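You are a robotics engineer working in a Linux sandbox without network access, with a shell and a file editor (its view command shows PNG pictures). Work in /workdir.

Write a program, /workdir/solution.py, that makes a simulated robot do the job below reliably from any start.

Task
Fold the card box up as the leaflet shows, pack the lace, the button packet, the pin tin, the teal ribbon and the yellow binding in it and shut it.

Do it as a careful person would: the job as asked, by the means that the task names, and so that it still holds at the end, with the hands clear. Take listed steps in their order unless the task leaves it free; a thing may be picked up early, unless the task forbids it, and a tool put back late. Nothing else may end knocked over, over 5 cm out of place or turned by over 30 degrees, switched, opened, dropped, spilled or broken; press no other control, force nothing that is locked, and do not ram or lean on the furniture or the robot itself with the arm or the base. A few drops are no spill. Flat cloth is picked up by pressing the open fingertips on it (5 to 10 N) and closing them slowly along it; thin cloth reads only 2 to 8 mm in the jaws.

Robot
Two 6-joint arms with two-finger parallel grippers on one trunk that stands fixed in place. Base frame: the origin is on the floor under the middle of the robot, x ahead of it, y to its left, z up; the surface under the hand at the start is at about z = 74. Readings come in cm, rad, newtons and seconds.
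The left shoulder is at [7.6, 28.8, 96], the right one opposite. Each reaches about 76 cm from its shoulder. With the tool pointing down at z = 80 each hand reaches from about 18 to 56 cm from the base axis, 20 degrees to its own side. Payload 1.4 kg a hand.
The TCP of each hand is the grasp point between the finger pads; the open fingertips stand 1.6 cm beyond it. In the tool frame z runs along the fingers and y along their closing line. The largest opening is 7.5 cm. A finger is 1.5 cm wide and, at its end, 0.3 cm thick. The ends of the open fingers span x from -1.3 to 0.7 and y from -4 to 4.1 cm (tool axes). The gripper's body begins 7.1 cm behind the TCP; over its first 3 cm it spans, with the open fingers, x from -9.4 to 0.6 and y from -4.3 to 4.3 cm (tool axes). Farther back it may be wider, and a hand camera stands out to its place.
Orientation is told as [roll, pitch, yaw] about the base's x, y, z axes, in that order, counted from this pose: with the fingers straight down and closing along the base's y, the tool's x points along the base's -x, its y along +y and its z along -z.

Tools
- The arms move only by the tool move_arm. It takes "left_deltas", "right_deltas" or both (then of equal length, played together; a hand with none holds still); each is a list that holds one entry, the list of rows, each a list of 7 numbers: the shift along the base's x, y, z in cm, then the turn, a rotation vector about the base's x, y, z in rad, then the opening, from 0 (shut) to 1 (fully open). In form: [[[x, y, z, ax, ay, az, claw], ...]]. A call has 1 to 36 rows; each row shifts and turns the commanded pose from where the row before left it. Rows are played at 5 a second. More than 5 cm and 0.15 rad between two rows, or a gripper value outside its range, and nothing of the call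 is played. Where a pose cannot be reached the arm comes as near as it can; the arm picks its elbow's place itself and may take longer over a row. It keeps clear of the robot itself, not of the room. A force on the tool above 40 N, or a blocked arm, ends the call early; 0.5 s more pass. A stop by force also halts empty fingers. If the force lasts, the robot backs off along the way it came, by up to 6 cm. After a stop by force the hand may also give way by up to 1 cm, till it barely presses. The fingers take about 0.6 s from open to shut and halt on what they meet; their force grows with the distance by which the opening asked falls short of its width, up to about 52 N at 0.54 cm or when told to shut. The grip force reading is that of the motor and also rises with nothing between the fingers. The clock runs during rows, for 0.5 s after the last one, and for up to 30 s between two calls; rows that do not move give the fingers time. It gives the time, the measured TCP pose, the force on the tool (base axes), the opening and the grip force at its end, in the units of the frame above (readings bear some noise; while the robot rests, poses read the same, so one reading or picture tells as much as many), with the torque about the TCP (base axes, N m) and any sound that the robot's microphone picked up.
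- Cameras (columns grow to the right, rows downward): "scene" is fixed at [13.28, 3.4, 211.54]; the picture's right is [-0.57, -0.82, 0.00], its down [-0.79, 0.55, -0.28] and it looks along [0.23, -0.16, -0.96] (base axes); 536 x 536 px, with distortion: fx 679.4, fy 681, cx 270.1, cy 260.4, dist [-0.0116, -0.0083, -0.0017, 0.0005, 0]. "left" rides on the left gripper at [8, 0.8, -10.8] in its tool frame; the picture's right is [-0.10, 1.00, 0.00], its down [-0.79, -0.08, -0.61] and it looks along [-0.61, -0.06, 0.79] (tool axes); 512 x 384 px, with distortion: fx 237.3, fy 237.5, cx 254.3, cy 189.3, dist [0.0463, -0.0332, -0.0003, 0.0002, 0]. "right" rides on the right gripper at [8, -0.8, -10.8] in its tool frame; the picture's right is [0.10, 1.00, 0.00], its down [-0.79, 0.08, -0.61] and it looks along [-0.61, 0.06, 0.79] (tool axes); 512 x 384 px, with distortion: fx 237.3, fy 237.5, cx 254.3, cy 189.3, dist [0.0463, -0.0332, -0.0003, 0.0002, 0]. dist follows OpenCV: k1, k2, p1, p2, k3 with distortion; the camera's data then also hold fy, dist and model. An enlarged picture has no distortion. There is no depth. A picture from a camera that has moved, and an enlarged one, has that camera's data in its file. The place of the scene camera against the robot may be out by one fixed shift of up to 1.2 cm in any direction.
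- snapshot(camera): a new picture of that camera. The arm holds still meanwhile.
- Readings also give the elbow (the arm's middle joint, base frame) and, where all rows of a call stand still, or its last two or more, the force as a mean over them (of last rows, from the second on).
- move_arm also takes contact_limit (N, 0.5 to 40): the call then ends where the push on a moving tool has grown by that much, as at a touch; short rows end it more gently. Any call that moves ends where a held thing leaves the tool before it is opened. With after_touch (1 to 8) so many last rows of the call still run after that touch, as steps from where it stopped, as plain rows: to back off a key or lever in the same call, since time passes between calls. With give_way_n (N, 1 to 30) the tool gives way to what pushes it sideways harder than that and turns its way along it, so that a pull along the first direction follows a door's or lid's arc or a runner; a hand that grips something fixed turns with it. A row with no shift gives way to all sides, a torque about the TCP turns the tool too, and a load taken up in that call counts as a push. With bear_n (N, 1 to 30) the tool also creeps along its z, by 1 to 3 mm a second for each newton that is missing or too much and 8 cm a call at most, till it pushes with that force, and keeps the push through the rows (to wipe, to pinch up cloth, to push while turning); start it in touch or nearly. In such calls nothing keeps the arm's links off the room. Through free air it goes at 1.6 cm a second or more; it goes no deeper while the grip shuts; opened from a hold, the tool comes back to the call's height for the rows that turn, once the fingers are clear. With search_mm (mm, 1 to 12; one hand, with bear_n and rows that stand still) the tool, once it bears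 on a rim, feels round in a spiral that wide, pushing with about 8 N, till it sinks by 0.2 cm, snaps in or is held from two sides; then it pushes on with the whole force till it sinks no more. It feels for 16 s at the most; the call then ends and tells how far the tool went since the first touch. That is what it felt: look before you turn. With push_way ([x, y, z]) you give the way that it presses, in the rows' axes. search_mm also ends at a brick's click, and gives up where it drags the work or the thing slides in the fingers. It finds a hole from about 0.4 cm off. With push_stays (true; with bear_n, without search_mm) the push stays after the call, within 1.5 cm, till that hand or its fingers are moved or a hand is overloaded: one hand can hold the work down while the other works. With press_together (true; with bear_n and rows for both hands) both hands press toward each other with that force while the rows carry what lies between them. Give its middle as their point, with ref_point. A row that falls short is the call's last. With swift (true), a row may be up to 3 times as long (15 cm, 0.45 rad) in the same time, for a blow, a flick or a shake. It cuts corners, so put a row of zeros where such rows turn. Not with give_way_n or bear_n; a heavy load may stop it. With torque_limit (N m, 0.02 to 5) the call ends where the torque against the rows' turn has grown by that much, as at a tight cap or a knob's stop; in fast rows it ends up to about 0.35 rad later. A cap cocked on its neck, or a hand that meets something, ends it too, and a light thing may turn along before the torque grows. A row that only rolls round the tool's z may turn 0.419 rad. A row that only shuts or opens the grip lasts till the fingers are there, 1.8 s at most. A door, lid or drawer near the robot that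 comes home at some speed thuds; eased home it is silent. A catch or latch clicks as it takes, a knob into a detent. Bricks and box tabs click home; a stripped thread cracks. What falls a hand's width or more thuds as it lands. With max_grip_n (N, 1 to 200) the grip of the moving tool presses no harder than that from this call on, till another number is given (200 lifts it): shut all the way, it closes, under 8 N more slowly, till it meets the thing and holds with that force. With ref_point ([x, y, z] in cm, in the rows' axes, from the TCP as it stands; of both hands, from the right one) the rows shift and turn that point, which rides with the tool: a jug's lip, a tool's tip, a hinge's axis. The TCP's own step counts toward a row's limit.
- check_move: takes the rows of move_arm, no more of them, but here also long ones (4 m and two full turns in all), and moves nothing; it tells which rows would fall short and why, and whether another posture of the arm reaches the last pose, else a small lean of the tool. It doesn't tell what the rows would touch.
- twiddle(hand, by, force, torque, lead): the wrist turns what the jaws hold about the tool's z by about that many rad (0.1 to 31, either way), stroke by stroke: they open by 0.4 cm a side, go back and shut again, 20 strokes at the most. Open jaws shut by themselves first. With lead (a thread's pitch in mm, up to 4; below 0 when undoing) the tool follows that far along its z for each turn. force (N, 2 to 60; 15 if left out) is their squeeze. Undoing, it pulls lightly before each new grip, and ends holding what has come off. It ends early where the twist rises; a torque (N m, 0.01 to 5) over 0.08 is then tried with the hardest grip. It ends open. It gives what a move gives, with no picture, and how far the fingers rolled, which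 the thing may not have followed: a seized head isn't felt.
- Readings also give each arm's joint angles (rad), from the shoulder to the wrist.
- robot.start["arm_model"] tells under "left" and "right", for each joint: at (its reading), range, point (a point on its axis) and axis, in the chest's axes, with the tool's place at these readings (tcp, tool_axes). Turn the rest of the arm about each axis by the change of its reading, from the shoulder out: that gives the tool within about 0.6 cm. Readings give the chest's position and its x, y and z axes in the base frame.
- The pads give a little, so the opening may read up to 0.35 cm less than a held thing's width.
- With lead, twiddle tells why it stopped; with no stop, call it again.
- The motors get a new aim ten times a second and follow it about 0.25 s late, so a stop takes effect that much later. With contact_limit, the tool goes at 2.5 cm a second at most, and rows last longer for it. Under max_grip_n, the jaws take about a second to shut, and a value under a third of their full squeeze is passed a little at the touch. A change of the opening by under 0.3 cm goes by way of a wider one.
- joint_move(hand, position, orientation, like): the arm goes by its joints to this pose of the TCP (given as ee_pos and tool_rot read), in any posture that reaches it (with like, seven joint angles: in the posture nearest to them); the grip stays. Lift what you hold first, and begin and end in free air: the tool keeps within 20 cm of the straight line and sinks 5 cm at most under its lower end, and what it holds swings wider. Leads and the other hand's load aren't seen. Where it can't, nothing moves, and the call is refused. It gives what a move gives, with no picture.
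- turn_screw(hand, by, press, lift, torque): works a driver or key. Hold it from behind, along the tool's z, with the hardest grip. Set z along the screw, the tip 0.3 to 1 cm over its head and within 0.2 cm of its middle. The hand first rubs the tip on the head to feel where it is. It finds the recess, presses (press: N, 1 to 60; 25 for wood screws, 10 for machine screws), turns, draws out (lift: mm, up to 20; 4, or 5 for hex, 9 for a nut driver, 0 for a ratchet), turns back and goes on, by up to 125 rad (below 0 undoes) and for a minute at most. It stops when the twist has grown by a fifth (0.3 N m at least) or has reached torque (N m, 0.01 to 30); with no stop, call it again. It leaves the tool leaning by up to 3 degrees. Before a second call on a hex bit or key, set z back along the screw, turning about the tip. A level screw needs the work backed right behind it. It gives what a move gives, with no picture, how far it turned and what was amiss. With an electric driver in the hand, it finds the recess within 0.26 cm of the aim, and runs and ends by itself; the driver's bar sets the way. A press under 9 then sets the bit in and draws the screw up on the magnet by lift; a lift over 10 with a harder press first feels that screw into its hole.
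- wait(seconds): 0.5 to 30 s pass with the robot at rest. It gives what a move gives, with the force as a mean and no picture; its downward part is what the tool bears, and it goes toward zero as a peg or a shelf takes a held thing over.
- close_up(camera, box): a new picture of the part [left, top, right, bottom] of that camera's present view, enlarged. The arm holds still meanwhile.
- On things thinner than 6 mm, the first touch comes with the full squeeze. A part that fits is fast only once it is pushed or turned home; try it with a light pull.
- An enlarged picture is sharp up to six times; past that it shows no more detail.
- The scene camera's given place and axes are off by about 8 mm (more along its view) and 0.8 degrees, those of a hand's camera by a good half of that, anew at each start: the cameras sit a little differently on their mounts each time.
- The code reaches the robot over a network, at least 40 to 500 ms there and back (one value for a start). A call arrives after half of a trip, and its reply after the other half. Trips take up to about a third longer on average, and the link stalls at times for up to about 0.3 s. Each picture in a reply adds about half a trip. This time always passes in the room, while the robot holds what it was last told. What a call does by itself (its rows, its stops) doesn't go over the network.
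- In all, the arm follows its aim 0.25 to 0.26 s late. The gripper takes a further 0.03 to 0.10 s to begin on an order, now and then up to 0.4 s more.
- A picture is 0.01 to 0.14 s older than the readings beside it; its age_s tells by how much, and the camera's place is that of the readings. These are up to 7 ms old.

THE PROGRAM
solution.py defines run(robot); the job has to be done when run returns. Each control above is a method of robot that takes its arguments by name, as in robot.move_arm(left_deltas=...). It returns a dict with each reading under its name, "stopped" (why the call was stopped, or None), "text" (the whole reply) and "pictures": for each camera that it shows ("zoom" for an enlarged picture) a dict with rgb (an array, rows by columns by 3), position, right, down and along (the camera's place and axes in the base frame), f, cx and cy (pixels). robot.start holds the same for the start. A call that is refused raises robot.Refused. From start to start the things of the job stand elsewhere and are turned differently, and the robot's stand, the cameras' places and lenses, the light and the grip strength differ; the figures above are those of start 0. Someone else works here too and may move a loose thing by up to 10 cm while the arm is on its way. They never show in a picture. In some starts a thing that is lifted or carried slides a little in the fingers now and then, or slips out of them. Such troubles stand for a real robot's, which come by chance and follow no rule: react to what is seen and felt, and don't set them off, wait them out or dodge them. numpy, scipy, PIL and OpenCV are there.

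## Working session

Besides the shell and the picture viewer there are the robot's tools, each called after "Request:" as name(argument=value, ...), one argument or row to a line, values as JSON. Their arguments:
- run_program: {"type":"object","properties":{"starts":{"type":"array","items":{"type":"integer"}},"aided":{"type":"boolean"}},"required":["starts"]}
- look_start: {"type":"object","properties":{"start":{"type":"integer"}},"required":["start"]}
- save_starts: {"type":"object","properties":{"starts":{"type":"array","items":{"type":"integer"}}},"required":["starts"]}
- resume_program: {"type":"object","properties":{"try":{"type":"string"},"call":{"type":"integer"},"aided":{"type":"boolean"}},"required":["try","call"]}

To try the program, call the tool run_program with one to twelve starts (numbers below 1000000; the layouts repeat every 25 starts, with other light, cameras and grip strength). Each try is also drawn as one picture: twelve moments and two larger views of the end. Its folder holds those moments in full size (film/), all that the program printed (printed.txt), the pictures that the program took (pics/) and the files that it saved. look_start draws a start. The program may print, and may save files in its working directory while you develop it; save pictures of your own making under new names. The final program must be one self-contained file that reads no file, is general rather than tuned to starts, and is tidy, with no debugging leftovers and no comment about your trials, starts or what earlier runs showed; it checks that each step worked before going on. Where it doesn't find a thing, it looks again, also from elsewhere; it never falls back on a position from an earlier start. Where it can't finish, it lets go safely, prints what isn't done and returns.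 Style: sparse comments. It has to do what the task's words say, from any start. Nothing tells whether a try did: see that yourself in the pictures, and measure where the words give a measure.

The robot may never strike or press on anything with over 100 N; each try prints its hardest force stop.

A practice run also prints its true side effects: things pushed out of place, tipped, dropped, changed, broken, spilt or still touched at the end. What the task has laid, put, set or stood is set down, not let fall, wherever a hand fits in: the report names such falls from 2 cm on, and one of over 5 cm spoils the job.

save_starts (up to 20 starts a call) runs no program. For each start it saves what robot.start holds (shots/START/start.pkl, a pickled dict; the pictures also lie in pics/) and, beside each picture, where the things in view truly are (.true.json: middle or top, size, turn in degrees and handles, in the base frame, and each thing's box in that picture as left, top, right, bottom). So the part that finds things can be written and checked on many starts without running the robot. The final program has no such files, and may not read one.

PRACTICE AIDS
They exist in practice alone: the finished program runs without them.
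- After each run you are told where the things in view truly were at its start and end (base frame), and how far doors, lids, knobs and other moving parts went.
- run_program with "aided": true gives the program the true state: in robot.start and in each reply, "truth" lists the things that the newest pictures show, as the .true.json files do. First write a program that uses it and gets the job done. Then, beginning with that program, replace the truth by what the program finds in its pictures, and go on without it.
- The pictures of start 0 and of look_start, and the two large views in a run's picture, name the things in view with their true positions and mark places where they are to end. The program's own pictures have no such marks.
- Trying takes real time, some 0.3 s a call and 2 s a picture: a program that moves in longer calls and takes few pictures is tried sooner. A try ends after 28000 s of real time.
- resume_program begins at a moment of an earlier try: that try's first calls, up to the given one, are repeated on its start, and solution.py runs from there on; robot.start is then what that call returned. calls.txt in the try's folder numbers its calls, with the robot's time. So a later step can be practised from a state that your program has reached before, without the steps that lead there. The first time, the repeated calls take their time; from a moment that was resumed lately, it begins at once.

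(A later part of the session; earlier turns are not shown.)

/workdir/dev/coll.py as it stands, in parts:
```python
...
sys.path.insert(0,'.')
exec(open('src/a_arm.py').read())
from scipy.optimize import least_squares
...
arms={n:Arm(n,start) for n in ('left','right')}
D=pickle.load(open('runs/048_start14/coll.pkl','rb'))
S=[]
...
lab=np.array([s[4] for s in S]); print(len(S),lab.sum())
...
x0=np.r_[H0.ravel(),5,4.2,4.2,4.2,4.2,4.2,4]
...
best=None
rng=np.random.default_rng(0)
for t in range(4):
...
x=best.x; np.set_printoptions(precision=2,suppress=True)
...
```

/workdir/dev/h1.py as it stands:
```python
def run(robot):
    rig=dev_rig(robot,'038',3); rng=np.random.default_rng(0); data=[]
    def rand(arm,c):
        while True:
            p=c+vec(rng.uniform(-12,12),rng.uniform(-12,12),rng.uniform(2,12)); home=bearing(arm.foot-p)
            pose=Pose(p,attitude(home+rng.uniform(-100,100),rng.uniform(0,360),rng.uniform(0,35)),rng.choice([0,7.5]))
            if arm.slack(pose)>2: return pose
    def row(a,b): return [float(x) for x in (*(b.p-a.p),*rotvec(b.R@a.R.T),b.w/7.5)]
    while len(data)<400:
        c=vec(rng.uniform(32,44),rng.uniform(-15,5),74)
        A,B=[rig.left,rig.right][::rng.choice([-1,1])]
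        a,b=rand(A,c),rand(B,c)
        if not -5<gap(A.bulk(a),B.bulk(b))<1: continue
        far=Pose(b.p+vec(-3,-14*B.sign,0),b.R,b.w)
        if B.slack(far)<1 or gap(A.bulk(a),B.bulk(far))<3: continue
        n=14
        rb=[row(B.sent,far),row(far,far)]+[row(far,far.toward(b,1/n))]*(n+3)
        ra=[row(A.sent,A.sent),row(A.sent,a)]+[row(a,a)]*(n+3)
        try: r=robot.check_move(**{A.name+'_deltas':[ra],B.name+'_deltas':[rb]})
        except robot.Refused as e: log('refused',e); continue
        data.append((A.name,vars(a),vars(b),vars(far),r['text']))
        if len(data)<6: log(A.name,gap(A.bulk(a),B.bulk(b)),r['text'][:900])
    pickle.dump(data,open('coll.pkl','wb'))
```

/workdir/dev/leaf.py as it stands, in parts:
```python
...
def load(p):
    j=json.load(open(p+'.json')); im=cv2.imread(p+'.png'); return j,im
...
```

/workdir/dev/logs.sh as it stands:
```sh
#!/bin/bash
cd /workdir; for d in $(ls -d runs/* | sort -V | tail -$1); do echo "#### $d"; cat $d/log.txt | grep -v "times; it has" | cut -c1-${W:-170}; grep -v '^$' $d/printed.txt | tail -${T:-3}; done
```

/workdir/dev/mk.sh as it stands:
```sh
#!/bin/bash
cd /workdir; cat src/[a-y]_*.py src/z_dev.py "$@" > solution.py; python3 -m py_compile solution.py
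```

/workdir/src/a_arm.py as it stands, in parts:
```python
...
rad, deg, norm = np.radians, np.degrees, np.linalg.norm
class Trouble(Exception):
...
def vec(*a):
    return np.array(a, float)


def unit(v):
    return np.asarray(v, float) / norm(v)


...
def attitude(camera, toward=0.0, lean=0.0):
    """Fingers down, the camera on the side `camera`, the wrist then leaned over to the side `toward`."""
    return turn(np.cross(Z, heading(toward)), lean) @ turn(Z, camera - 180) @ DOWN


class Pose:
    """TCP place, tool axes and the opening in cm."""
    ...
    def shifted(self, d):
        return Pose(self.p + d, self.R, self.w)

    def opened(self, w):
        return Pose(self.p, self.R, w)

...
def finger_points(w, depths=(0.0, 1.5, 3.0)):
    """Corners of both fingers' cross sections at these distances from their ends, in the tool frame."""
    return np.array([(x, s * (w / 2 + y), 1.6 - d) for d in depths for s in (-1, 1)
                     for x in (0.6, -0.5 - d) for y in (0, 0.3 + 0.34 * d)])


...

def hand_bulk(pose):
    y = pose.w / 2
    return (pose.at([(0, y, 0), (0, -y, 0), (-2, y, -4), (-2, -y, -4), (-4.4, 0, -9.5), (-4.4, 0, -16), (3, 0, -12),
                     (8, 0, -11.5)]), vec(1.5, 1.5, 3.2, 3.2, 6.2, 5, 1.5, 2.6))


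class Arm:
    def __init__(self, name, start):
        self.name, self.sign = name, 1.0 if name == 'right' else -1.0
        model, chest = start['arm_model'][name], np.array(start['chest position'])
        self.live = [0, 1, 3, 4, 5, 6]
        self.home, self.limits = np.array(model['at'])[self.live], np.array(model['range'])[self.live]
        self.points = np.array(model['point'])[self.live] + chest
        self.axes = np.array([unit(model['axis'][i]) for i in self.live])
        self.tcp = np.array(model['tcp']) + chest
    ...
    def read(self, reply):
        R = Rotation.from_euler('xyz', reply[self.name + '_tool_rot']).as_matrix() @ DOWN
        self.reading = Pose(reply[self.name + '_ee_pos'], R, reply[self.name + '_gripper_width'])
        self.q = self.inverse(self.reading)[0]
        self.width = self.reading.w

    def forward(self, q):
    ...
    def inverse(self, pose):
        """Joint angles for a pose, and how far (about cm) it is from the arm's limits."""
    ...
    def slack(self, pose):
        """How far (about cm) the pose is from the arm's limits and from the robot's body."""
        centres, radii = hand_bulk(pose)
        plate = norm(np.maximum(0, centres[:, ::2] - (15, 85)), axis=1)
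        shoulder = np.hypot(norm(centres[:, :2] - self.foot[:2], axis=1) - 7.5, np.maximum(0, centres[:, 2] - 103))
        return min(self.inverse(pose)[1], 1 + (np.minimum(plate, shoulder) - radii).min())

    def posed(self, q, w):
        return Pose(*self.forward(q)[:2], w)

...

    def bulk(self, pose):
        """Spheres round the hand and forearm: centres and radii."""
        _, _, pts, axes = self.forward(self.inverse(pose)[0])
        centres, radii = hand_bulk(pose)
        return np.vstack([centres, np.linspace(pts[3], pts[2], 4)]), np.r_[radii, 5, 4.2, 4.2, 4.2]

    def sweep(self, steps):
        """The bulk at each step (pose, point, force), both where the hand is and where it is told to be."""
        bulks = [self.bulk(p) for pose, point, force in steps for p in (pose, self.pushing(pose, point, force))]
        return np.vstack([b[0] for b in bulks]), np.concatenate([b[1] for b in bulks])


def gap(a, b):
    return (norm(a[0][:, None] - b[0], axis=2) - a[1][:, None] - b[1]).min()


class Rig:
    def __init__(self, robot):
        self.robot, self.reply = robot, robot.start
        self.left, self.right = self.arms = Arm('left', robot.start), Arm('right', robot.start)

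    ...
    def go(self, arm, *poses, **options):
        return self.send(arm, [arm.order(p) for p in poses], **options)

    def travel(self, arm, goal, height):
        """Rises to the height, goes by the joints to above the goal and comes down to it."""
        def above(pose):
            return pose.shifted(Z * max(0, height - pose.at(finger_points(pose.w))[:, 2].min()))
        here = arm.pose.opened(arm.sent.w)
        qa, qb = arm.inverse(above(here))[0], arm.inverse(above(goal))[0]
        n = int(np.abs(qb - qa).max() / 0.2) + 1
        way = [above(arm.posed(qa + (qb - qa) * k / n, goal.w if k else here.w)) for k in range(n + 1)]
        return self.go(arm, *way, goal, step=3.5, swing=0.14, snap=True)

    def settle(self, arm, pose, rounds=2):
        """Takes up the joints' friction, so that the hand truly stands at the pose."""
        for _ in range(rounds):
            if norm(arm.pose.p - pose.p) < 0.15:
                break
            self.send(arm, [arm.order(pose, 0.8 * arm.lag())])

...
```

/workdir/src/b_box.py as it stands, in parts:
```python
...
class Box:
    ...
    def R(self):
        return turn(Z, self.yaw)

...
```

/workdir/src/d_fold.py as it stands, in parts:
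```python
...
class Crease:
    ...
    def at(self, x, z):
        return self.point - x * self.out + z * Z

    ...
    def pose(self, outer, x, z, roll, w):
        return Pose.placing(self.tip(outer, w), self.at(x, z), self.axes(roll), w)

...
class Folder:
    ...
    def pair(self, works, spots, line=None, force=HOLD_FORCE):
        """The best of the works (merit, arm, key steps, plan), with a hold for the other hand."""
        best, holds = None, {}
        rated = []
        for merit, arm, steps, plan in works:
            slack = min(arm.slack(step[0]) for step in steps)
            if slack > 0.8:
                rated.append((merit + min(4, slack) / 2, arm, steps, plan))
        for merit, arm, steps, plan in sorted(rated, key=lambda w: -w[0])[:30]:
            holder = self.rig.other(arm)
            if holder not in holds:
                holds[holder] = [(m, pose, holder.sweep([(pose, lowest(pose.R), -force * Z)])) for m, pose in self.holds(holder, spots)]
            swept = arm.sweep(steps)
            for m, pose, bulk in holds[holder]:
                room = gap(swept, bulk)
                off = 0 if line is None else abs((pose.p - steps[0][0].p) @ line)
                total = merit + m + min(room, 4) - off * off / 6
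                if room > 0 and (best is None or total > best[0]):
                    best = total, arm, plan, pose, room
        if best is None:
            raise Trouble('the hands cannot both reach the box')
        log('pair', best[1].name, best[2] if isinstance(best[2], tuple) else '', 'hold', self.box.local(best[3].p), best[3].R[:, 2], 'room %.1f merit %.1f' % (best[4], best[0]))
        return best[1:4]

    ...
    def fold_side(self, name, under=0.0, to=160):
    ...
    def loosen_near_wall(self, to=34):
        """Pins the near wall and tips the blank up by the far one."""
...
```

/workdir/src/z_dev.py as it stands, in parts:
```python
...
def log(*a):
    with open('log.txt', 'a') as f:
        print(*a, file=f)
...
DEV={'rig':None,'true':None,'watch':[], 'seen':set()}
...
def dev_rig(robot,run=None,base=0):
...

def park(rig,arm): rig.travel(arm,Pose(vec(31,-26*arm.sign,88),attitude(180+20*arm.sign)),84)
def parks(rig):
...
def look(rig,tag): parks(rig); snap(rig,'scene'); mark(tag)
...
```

View /tmp/a.png

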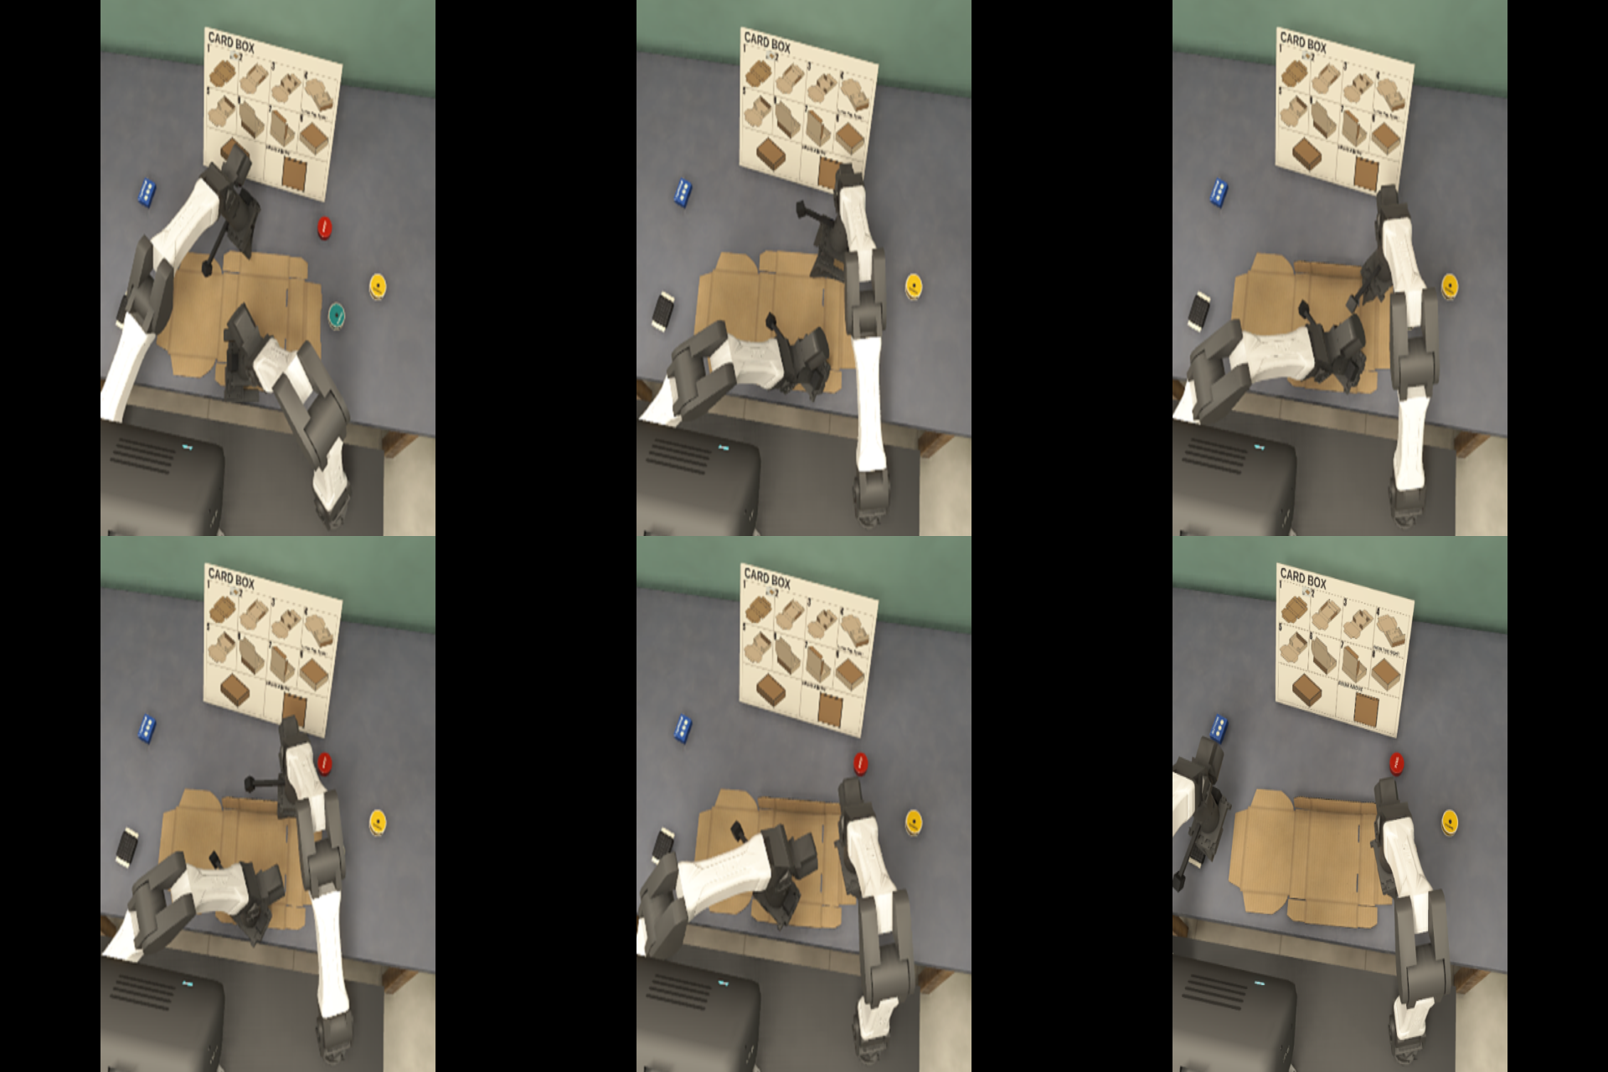

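```bash
cd /workdir; sed -i 's/default_rng(0)/default_rng(1)/; s/len(data)<400/len(data)<1100/; s/if len(data)<6/if 0/; s/-5<gap(A.bulk(a),B.bulk(b))<1/-6<gap(A.bulk(a),B.bulk(b))<2/; s/uniform(2,12)/uniform(2,18)/' dev/h1.py; dev/mk.sh dev/h1.py
cat > dev/coll2.py <<'E'
src=open('dev/coll.py').read().split('def pre')[0].replace("D=pickle.load(open('runs/048_start14/coll.pkl','rb'))","D=sum([pickle.load(open(f,'rb')) for f in glob.glob('runs/*/coll.pkl')],[])")
exec(src)
np.set_printoptions(precision=1,suppress=True,linewidth=200)
def frames(A,a):
    _,_,pts,axes=A.forward(A.inverse(a)[0])
    F=[(a.p,a.R),(a.p,a.R*[1,-1,1]),(a.at((0,a.w/2,0)),a.R),(a.at((0,-a.w/2,0)),a.R*[1,-1,1])]
    side=axes[3]*A.sign*0+axes[3]
    l=unit(np.cross(axes[4],axes[3])); l*=np.sign(l@(pts[4]-pts[3])); o=axes[4]*np.sign(axes[4]@(pts[4]-pts[3]))
    F.append((pts[3],np.c_[o,side,l]))
    f=unit(pts[2]-pts[3]); n=np.cross(side,f); n*=np.sign(n@np.cross(np.cross(Z,pts[3]-pts[0]),f))
    F.append((pts[3],np.c_[n,side,f]))
    return F
FA=[frames(s[0],s[1]) for s in S]; FB=[frames(s[2],s[3]) for s in S]
T=[np.array([[f[0] for f in F] for F in G]) for G in (FA,FB)]; R=[np.array([[f[1] for f in F] for F in G]) for G in (FA,FB)]
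init=[(0,-4.4,0,-9,3.5),(0,-4.4,5,-9,2.5),(0,-8,3,-8,2),(0,-1,3,-8,2),(0,-4.4,0,-14,3.5),(0,8,0,-11.5,2.5),(0,3,0,-12,1.5),(0,-4.4,8,-10,2),
      (2,0,0,0,1),(2,-2,1,-4,2),(2,-5,1,-6,2),(4,0,0,0,4),(4,4,0,7.4,3.5),(4,7,0,7.4,3),(4,0,0,7.4,3),(5,0,0,6,4),(5,0,0,12,4),(5,0,0,18,4),(5,0,0,25,4)]
K=np.array([i[0] for i in init]); x0=np.array([i[1:] for i in init],float)
idx=[];fr=[]
for i,k in enumerate(K):
    for f in ((k,k+1) if k<4 else (k,)): idx.append(i); fr.append(f)
idx,fr=np.array(idx),np.array(fr)
def ev(x,sel,tau):
    C=[T[s][sel][:,fr]+np.einsum('nkij,kj->nki',R[s][sel][:,fr],x[idx,:3]) for s in (0,1)]
    v=C[0][:,:,None]-C[1][:,None]; n=norm(v,axis=3); d=n-x[idx,3][:,None]-x[idx,3]
    m=d.min((1,2)); w=np.exp(-(d-m[:,None,None])/tau); w/=w.sum((1,2),keepdims=True)
    e=np.where(lab[sel]==1,np.clip(m,-1,1)*np.where(m>0,1.5,1),np.clip(m,-1,0))
    w*=e[:,None,None]; u=v/n[...,None]*w[...,None]; G=np.zeros_like(x)
    ga=np.einsum('nkij,nki->kj',R[0][sel][:,fr],u.sum(2))-np.einsum('nkij,nki->kj',R[1][sel][:,fr],u.sum(1))
    np.add.at(G,idx,np.c_[ga,-(w.sum((0,2))+w.sum((0,1)))])
    return m,G/len(sel)
rng=np.random.default_rng(0); x=x0.copy(); m1=m2=0; N=2500
for it in range(N):
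    _,G=ev(x,rng.choice(len(S),128),0.5*(1-it/N)+.03); G+=0.0003*(x-x0); G[K>=4,1]=0
    m1=.9*m1+.1*G; m2=.99*m2+.01*G*G; x-=0.05*(1.02-it/N)*m1/(np.sqrt(m2)+1e-3); x[:,3]=np.maximum(x[:,3],.3)
g,_=ev(x,np.arange(len(S)),.1); print(np.c_[K,x]); np.set_printoptions(precision=2); print(np.percentile(g[lab==1],[0,1,5,25,50,75,95,99,100]),np.percentile(g[lab==0],[0,5,50]))
E
```

```text
(no output)
```

Request:
resume_program(
  try="038_start14",
  call=3,
  aided=true,
)

```text
start 14: the program ran to its end; ended at 163 s after 1101 calls; force stops 0; side effects: none; picture: runs/049_start14/film.png
truly, at the start (base frame, cm): card box middle [40.1, -4.6, 74.1], turned 10.0 degrees; lace middle [35.9, 34.5, 74.9], turned 166.0 degrees; card box inside top [40.1, -4.4, 74.3], turned 10.0 degrees; button packet middle [62.3, 33.9, 74.9], turned -16.0 degrees; pin tin middle [60.5, -25.9, 74.9], turned -12.0 degrees; teal ribbon middle [42.0, -30.7, 74.9], turned 151.0 degrees; yellow binding middle [49.5, -43.3, 74.9], turned 73.0 degrees; card box left back ear middle [26.9, 3.7, 74.1], turned to 0.0 degrees (shut 90.0, open 0.0); card box left lid wing middle [26.0, 14.1, 74.1], turned to 0.0 degrees (shut 90.0, open 0.0); card box back wall middle [38.2, 5.8, 74.1], turned to -0.0 degrees (shut 90.0, open 0.0); card box left side middle [28.7, -6.6, 74.1], turned to 0.0 degrees (shut 90.0, open 0.0); card box lid middle [36.4, 15.7, 74.1], turned to 0.0 degrees (shut 90.0, open 0.0); card box left front ear middle [30.6, -17.2, 74.1], turned to -0.0 degrees (shut 90.0, open 0.0); card box front wall middle [42.0, -15.0, 74.1], turned to -0.0 degrees (shut 90.0, open 0.0); card box wall top middle [42.5, -17.7, 74.1], turned to -0.0 degrees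 (shut 90.0, open 0.0); card box lid flap middle [34.7, 25.2, 74.1], turned to 0.0 degrees (shut 90.0, open 0.0)
truly, at the end (base frame, cm): card box middle [40.1, -4.6, 74.1], turned 10.0 degrees; lace middle [35.9, 34.5, 74.9], turned 166.0 degrees; card box inside top [40.1, -4.4, 74.3], turned 10.0 degrees; button packet middle [62.3, 33.9, 74.9], turned -16.0 degrees; pin tin middle [60.5, -25.9, 74.9], turned -12.0 degrees; teal ribbon middle [42.0, -30.7, 74.9], turned 151.0 degrees; yellow binding middle [49.5, -43.3, 74.9], turned 73.0 degrees; card box lid flap middle [34.7, 25.2, 74.1], turned to 0.0 degrees (shut 90.0, open 0.0); card box left front ear middle [30.6, -17.2, 74.1], turned to -0.0 degrees (shut 90.0, open 0.0); card box lid middle [36.4, 15.7, 74.1], turned to 0.0 degrees (shut 90.0, open 0.0); card box left lid wing middle [26.0, 14.1, 74.1], turned to 0.0 degrees (shut 90.0, open 0.0); card box inner wall middle [42.9, -20.3, 74.1], turned to 0.0 degrees (shut 90.0, open 0.0); card box wall top middle [42.5, -17.7, 74.1], turned to -0.0 degrees (shut 90.0, open 0.0); card box front wall middle [42.0, -15.0, 74.1], turned to -0.0 degrees (shut 90.0, open 0.0); card box right lid wing middle [46.8, 17.9, 74.1], turned to 0.0 degrees (shut 90.0, open 0.0); card box left side middle [28.7, -6.6, 74.1], turned to 0.0 degrees (shut 90.0, open 0.0)
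truly, parts that move: card box left back ear turns from 90 (shut) to 0 (open) degrees: 0 at the start, 0 to 0 on the way, 0 at the end; card box left lid wing turns from 90 (shut) to 0 (open) degrees: 0 at the start, 0 to 0 on the way, 0 at the end; card box back wall turns from 90 (shut) to 0 (open) degrees: -0 at the start, -0 to -0 on the way, -0 at the end; card box left side turns from 90 (shut) to 0 (open) degrees: 0 at the start, 0 to 0 on the way, 0 at the end; card box lid turns from 90 (shut) to 0 (open) degrees: 0 at the start, 0 to 0 on the way, 0 at the end; card box left front ear turns from 90 (shut) to 0 (open) degrees: -0 at the start, -0 to -0 on the way, -0 at the end; card box front wall turns from 90 (shut) to 0 (open) degrees: -0 at the start, -0 to -0 on the way, -0 at the end; card box wall top turns from 90 (shut) to 0 (open) degrees: -0 at the start, -0 to -0 on the way, -0 at the end
```

```bash
cd /workdir; time python3 dev/coll2.py
```

```text
1470 1197
old [-6.7013015  -3.56043177 -1.13285549  0.40818938  2.13447975  3.87366694
  5.59967137] [-6.40534388 -4.93444041 -1.79327751]
[[  0.   -4.6   0.   -9.6   1.1]
 [  0.   -5.1   3.8  -9.3   0.7]
 [  0.   -9.4   1.5  -9.7   0.5]
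 [  0.   -0.3   3.5  -7.8   0.8]
 [  0.   -4.4   0.  -14.8   3. ]
 [  0.    9.1   0.  -12.4   0.9]
 [  0.    3.8   0.  -12.6   0.5]
 [  0.   -8.2   4.4  -7.9   0.5]
 [  2.    1.8  -2.1  -0.7   0.5]
 [  2.   -3.7  -1.2  -3.4   0.8]
 [  2.   -9.1  -2.   -5.    0.7]
 [  4.    0.4   0.    0.5   4.9]
 [  4.    4.    0.    7.5   2.8]
 [  4.    6.7   0.    7.1   3.7]
 [  4.    0.    0.    4.5   4. ]
 [  5.    0.4   0.    3.4   4.2]
 [  5.    2.6   0.    9.7   3.4]
 [  5.    1.4   0.   17.9   4.4]
 [  5.    2.1   0.   24.7   7.4]]
[-1.89 -1.13 -0.83 -0.35 -0.05  0.25  0.66  1.04  2.3 ] [-2.97 -0.49  0.7 ]
real	0m19.068s
user	0m13.315s
sys	0m5.866s
```

```bash
cd /workdir; python3 - <<'E'
s=open('dev/coll2.py').read()
s=s.replace("x[:,3]=np.maximum(x[:,3],.3)","x[:,3]=np.maximum(x[:,3],np.where(K==2,1.0,1.6))")
s=s.replace("(0,-4.4,8,-10,2),","(0,-8,3,-10,2),(0,-4.4,0,-5,2.5),")
s=s.replace("(2,0,0,0,1),(2,-2,1,-4,2),(2,-5,1,-6,2),","(2,0,0,0.5,1),(2,-1.5,0,-2,1.5),(2,-3,0,-4.5,2),")
s=s.replace("0.0003*(x-x0)","0.001*(x-x0)")
s+="""
bad=np.argsort(-np.abs(np.where(lab==1,g,np.minimum(g,0))))[:6]; print(g[bad],lab[bad])
"""
open('dev/coll3.py','w').write(s)
E
python3 dev/coll3.py
```

```text
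1470 1197
old [-6.7013015  -3.56043177 -1.13285549  0.40818938  2.13447975  3.87366694
  5.59967137] [-6.40534388 -4.93444041 -1.79327751]
[[  0.   -4.8   0.   -9.6   1.8]
 [  0.   -5.    2.4 -10.1   1.6]
 [  0.   -8.3   2.4  -7.3   1.6]
 [  0.   -1.1   2.6  -7.9   1.6]
 [  0.   -4.8   0.  -15.    2.6]
 [  0.    8.1   0.  -11.9   1.6]
 [  0.    0.4   0.  -11.6   1.6]
 [  0.   -8.    0.1 -10.2   1.6]
 [  0.   -4.3   0.   -3.9   1.6]
 [  2.    0.8  -1.3   1.6   1. ]
 [  2.   -1.6  -1.4  -3.1   1. ]
 [  2.   -3.9  -0.2  -3.7   1. ]
 [  4.    0.5   0.    0.5   4.9]
 [  4.    4.2   0.    7.3   2.6]
 [  4.    6.8   0.    7.1   3.6]
 [  4.   -0.1   0.    5.4   3.7]
 [  5.    0.6   0.    4.6   3.8]
 [  5.    1.6   0.   11.7   2.8]
 [  5.    0.9   0.   17.8   4.1]
 [  5.    0.4   0.   24.8   6.3]]
[-3.01 -1.68 -1.14 -0.5  -0.11  0.23  0.75  1.18  1.99] [-3.37 -1.46  0.1 ]
[-3.37 -3.01 -2.54 -2.33 -2.26 -2.13] [0 1 1 0 0 1]
```

```bash
cd /workdir; python3 - <<'E'
s=open('src/a_arm.py').read()
a=s.index('def hand_bulk'); b=s.index('class Arm')
s=s[:a]+'''def hand_bulk(pose):
    """Spheres round the hand: centres and radii."""
    y = pose.w / 2
    half = [(0, y, 0.5, 1), (-1.6, y, -3.1, 1.2), (-3.9, y, -3.7, 1), (-5, 2.4, -10.1, 1.7), (-8.3, 2.4, -7.3, 1.7), (-1.1, 2.6, -7.9, 1.7)]
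    balls = np.array(half + [(x, -y, z, r) for x, y, z, r in half] +
                     [(-4.6, 0, -8, 3), (-8, 0, -10.2, 1.6), (-4.8, 0, -15, 2.7), (0.4, 0, -11.6, 1.6), (4, 0, -12, 1), (8.1, 0, -11.9, 1.8)])
    return pose.at(balls[:, :3]), balls[:, 3]


'''+s[b:]
a=s.index('    def bulk(self'); b=s.index('    def sweep')
s=s[:a]+'''    def bulk(self, pose):
        """Spheres round the hand, wrist and forearm."""
        _, _, pts, axes = self.forward(self.inverse(pose)[0])
        centres, radii = hand_bulk(pose)
        out = axes[4] * np.sign(axes[4] @ (pts[4] - pts[3]))
        wrist = [pts[4] + 2.8 * out, pts[4], 0.7 * (pts[4] - 4 * out) + 0.3 * pts[3]]
        return np.vstack([centres, wrist, np.linspace(pts[3], pts[2], 5)]), np.r_[radii, 3.6, 2.7, 3.7, 5.2, 3.9, 3.5, 4.2, 6]

'''+s[b:]
a=s.index('    def travel(self'); b=s.index('    def settle')
s=s[:a]+'''    def route(self, arm, goal, height):
        """Poses that lead to the goal at the height or above and round the other arm, or None."""
        def above(pose):
            return pose.shifted(Z * max(0, height - pose.at(finger_points(pose.w))[:, 2].min()))

        def leg(a, b):
            return [above(arm.posed(q, goal.w)) for q in np.linspace(a, b, int(np.abs(b - a).max() / 0.15) + 2)[1:]]
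        other = self.other(arm)
        taken = other.bulk(other.pose), other.bulk(other.sent)
        here = arm.pose.opened(arm.sent.w)

        def room(pose):
            bulk = arm.bulk(pose)
            return min(gap(bulk, taken[0]), gap(bulk, taken[1]), arm.slack(pose) + 1)
        need = min(1.5, room(here) - 0.2, room(goal) - 0.2)
        qa, qb = arm.inverse(above(here))[0], arm.inverse(above(goal))[0]
        random = np.random.default_rng(0)
        for spread in np.linspace(0, 1, 120):
            via = qa + (qb - qa) * (0.5 + random.choice((-0.5, 0.5), 6) * (spread > 0) * random.random(6) ** 0.5)
            via += spread * random.normal((-0.2, 0, 0, 0, 0, 0), (0.3, 0.3, 0.3, 0.3, 0.2, 0.5))
            way = leg(qa, via) + leg(via, qb)
            if all(room(pose) > need for pose in way[:-1]):
                return [above(here), *way, goal]

    def travel(self, arm, goal, height):
        way = self.route(arm, goal, height)
        if way is None:
            self.park(self.other(arm), False)
            way = self.route(arm, goal, height)
        if way is None or not self.go(arm, *way, step=3.5, swing=0.14, snap=True):
            raise Trouble('the %s hand cannot get where it is needed' % arm.name)

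    def park(self, arm, insist=True):
        goal = Pose(vec(27, -30 * arm.sign, 92), attitude(180 + 10 * arm.sign), arm.sent.w)
        if insist:
            self.travel(arm, goal, self.safe)
        elif way := self.route(arm, goal, self.safe):
            self.go(arm, *way, step=3.5, swing=0.14)

'''+s[b:]
s=s.replace("self.robot, self.reply = robot, robot.start","self.robot, self.reply, self.safe = robot, robot.start, 83.0")
open('src/a_arm.py','w').write(s)
s=open('src/z_dev.py').read()
s=s.replace("def park(rig,arm): rig.travel(arm,Pose(vec(31,-26*arm.sign,88),attitude(180+20*arm.sign)),84)","def park(rig,arm): rig.park(arm)")
open('src/z_dev.py','w').write(s)
s=open('src/d_fold.py').read()
s=s.replace("if room > 0 and","if room > 1 and")
open('src/d_fold.py','w').write(s)
E
cat > dev/g4.py <<'E'
def run(robot):
  try:
    rig=dev_rig(robot,'047',71); box=DEV['true']; fo=Folder(rig,box); fo.table_edge=22
    DEV['watch']=['near wall','far wall','back']
    fo.loosen_near_wall(); look(rig,'near loose'); DEV['watch']=['near wall']
    fo.fold_side('near wall'); look(rig,'near')
  except Trouble as e: log(e)
E
dev/mk.sh dev/g4.py; sed -n 68,74p runs/047_start14/calls.txt; ls runs/047_start14
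```

```text
68 122.0 s move_arm
69 124.9 s move_arm
70 128.9 s move_arm
71 129.1 s snapshot
72 133.2 s move_arm
73 137.5 s move_arm
74 138.5 s move_arm
calls.txt
film
film.png
log.txt
pics
printed.txt
solution.py
state103.pkl
state39.pkl
state71.pkl
state88.pkl
```

Request:
resume_program(
  try="047_start14",
  call=71,
  aided=true,
)

```text
start 14: the program ran to its end; ended at 227 s after 50 calls; force stops 0; side effects: none; picture: runs/050_start14/film.png
truly, at the start (base frame, cm): card box middle [40.1, -4.6, 74.1], turned 10.0 degrees; lace middle [35.9, 34.5, 74.9], turned 166.0 degrees; card box inside top [40.1, -4.4, 74.3], turned 10.0 degrees; button packet middle [62.3, 33.9, 74.9], turned -16.0 degrees; pin tin middle [60.5, -25.9, 74.9], turned -12.0 degrees; teal ribbon middle [42.0, -30.7, 74.9], turned 151.0 degrees; yellow binding middle [49.5, -43.3, 74.9], turned 73.0 degrees; card box left back ear middle [26.9, 3.7, 74.1], turned to 0.0 degrees (shut 90.0, open 0.0); card box left lid wing middle [26.0, 14.1, 74.1], turned to 0.0 degrees (shut 90.0, open 0.0); card box back wall middle [38.2, 5.8, 74.1], turned to -0.0 degrees (shut 90.0, open 0.0); card box left side middle [28.7, -6.6, 74.1], turned to 0.0 degrees (shut 90.0, open 0.0); card box lid middle [36.4, 15.7, 74.1], turned to 0.0 degrees (shut 90.0, open 0.0); card box left front ear middle [30.6, -17.2, 74.1], turned to -0.0 degrees (shut 90.0, open 0.0); card box front wall middle [42.0, -15.0, 74.1], turned to -0.0 degrees (shut 90.0, open 0.0); card box wall top middle [42.5, -17.7, 74.1], turned to -0.0 degrees (shut 90.0, open 0.0); card box lid flap middle [34.7, 25.2, 74.1], turned to 0.0 degrees (shut 90.0, open 0.0)
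truly, at the end (base frame, cm): card box middle [39.0, -7.6, 74.2], turned 3.0 degrees; lace middle [35.9, 34.5, 74.9], turned 166.0 degrees; card box inside top [39.0, -7.4, 74.3], turned 3.0 degrees; button packet middle [62.3, 33.9, 74.9], turned -16.0 degrees; pin tin middle [60.5, -25.9, 74.9], turned -12.0 degrees; teal ribbon middle [42.0, -30.7, 74.9], turned 151.0 degrees; yellow binding middle [49.5, -43.3, 74.9], turned 73.0 degrees; card box left front ear middle [29.8, -18.8, 76.5], turned to -1.4 degrees (shut 90.0, open 0.0); card box lid flap middle [37.6, 22.6, 74.2], turned to 0.1 degrees (shut 90.0, open 0.0); card box inner wall middle [39.8, -23.6, 74.2], turned to -0.0 degrees (shut 90.0, open 0.0); card box wall top middle [39.7, -20.9, 74.2], turned to -0.0 degrees (shut 90.0, open 0.0); card box left lid wing middle [27.5, 12.8, 74.2], turned to 1.4 degrees (shut 90.0, open 0.0); card box front wall middle [39.6, -18.2, 74.2], turned to 0.1 degrees (shut 90.0, open 0.0); card box lid middle [38.1, 13.0, 74.1], turned to 0.0 degrees (shut 90.0, open 0.0); card box left side middle [29.4, -8.1, 76.5], turned to 77.6 degrees (shut 90.0, open 0.0); card box right front ear middle [49.2, -17.9, 76.5], turned to -2.7 degrees (shut 90.0, open 0.0)
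truly, parts that move: card box left back ear turns from 90 (shut) to 0 (open) degrees: 0 at the start, -6.2 to 1.2 on the way, -1.4 at the end; card box left lid wing turns from 90 (shut) to 0 (open) degrees: 0 at the start, 0 to 3.7 on the way, 1.4 at the end; card box back wall turns from 90 (shut) to 0 (open) degrees: -0 at the start, -0 to 9.7 on the way, -0 at the end; card box left side turns from 90 (shut) to 0 (open) degrees: 0 at the start, 0 to 138.2 on the way, 77.6 at the end; card box lid turns from 90 (shut) to 0 (open) degrees: 0 at the start, 0 to 0 on the way, 0 at the end; card box left front ear turns from 90 (shut) to 0 (open) degrees: -0 at the start, -6.3 to 0.1 on the way, -1.4 at the end; card box front wall turns from 90 (shut) to 0 (open) degrees: -0 at the start, -0 to 0.4 on the way, 0.1 at the end; card box wall top turns from 90 (shut) to 0 (open) degrees: -0 at the start, -0 to -0 on the way, -0 at the end
```

```bash
cd /workdir; dev/logs.sh 1
```

```text
#### runs/050_start14
pair right (5, -1, 0) hold [-11.09   4.87   1.86] [ 0.24 -0.05 -0.97] room 4.9 merit 6.0
tipped r tip [ 5.62 -5.02 13.59] F [-1.71 -0.34  2.24] w0.21 lag0.02 0.5 (37.4 -7.8 3 tilt(34, 79.3)) nW33 fW90 B10
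== near loose call 88 t167 (39.0 -7.7 3) nW9 fW82? fF-3 nB1? fB-3? nw1 fw1?
pair right (0, 1, -20, 4.8, 14) hold [3.42 0.38 1.9 ] [-0.01 -0.47 -0.88] room 2.0 merit 0.7
touch r tip [-15.26  -0.1    0.36] F [  2.11  13.54 -23.03] w7.47 lag0.05 1.1 (39.0 -7.7 3) nW9
slide r tip [-13.77  -0.16   0.47] F [ 4.96  1.67 -4.15] w7.48 lag0.09 3.6 (39.0 -7.7 3) nW8
  . r tip [-13.69  -0.08   0.88] F [ 5.24  2.17 -0.51] w7.48 lag0.12 5.1 (39.0 -7.7 3) nW12
  . r tip [-13.53  -0.09   1.42] F [ 5.65  2.92 -1.59] w7.48 lag0.13 5.3 (39.0 -7.7 3) nW18
  . r tip [-13.35  -0.09   1.83] F [ 5.51  1.84 -0.36] w7.06 lag0.13 5.2 (39.0 -7.7 3) nW23
  . r tip [-13.15  -0.04   2.35] F [4.58 0.87 0.93] w6.07 lag0.11 4.5 (39.1 -7.7 3) nW30
  . r tip [-12.98  -0.04   2.74] F [4.36 0.08 2.13] w5.05 lag0.10 4.4 (39.1 -7.7 3) nW35
  . r tip [-12.32  -0.03   3.53] F [5.   0.87 0.83] w3.63 lag0.11 4.6 (39.1 -7.7 3) nW47
  . r tip [-10.91  -0.11   4.39] F [ 6.59  4.19 -5.78] w3.57 lag0.15 4.8 (39.1 -7.7 3) nW67
  . r tip [-7.91  0.09  4.38] F [ 4.57  2.97 -4.18] w3.61 lag0.09 3.1 (39.1 -7.7 3) nW107
  . r tip [-6.92  0.1   3.93] F [ 3.2   1.88 -3.32] w3.55 lag0.07 2.2 (39.1 -7.7 3) nW124
  . r tip [-6.61  0.06  3.64] F [ 2.64  1.64 -4.17] w3.55 lag0.05 1.6 (39.1 -7.7 3) nW129
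  . r tip [-6.3   0.    3.35] F [ 2.34  1.81 -5.78] w3.55 lag0.04 1.5 (39.1 -7.7 3) nW135
  . r tip [-6.14 -0.02  3.06] F [ 2.63  2.65 -9.64] w3.55 lag0.07 2.0 (39.1 -7.7 3) nW138
  . r tip [-7.91 -0.25  1.56] F [ 3.77  0.5  -7.74] w3.56 lag0.09 2.8 (39.1 -7.7 3) nW135
  . r tip [-7.85 -0.26  1.51] F [ 4.67  0.69 -9.1 ] w3.59 lag0.11 3.5 (39.1 -7.7 3) nW135
  . r tip [-7.78 -0.26  1.55] F [ 5.96  0.61 -8.95] w3.59 lag0.13 4.3 (39.1 -7.7 3) nW135
  . r tip [-7.75 -0.3   1.53] F [ 7.23  0.54 -8.68] w3.59 lag0.16 5.2 (39.1 -7.7 3) nW136
== near call 121 t226 (39.0 -7.6 3) nW78 fW82? nF-1 fF-3 nB-1? fB-3? nw1 fw1?
```

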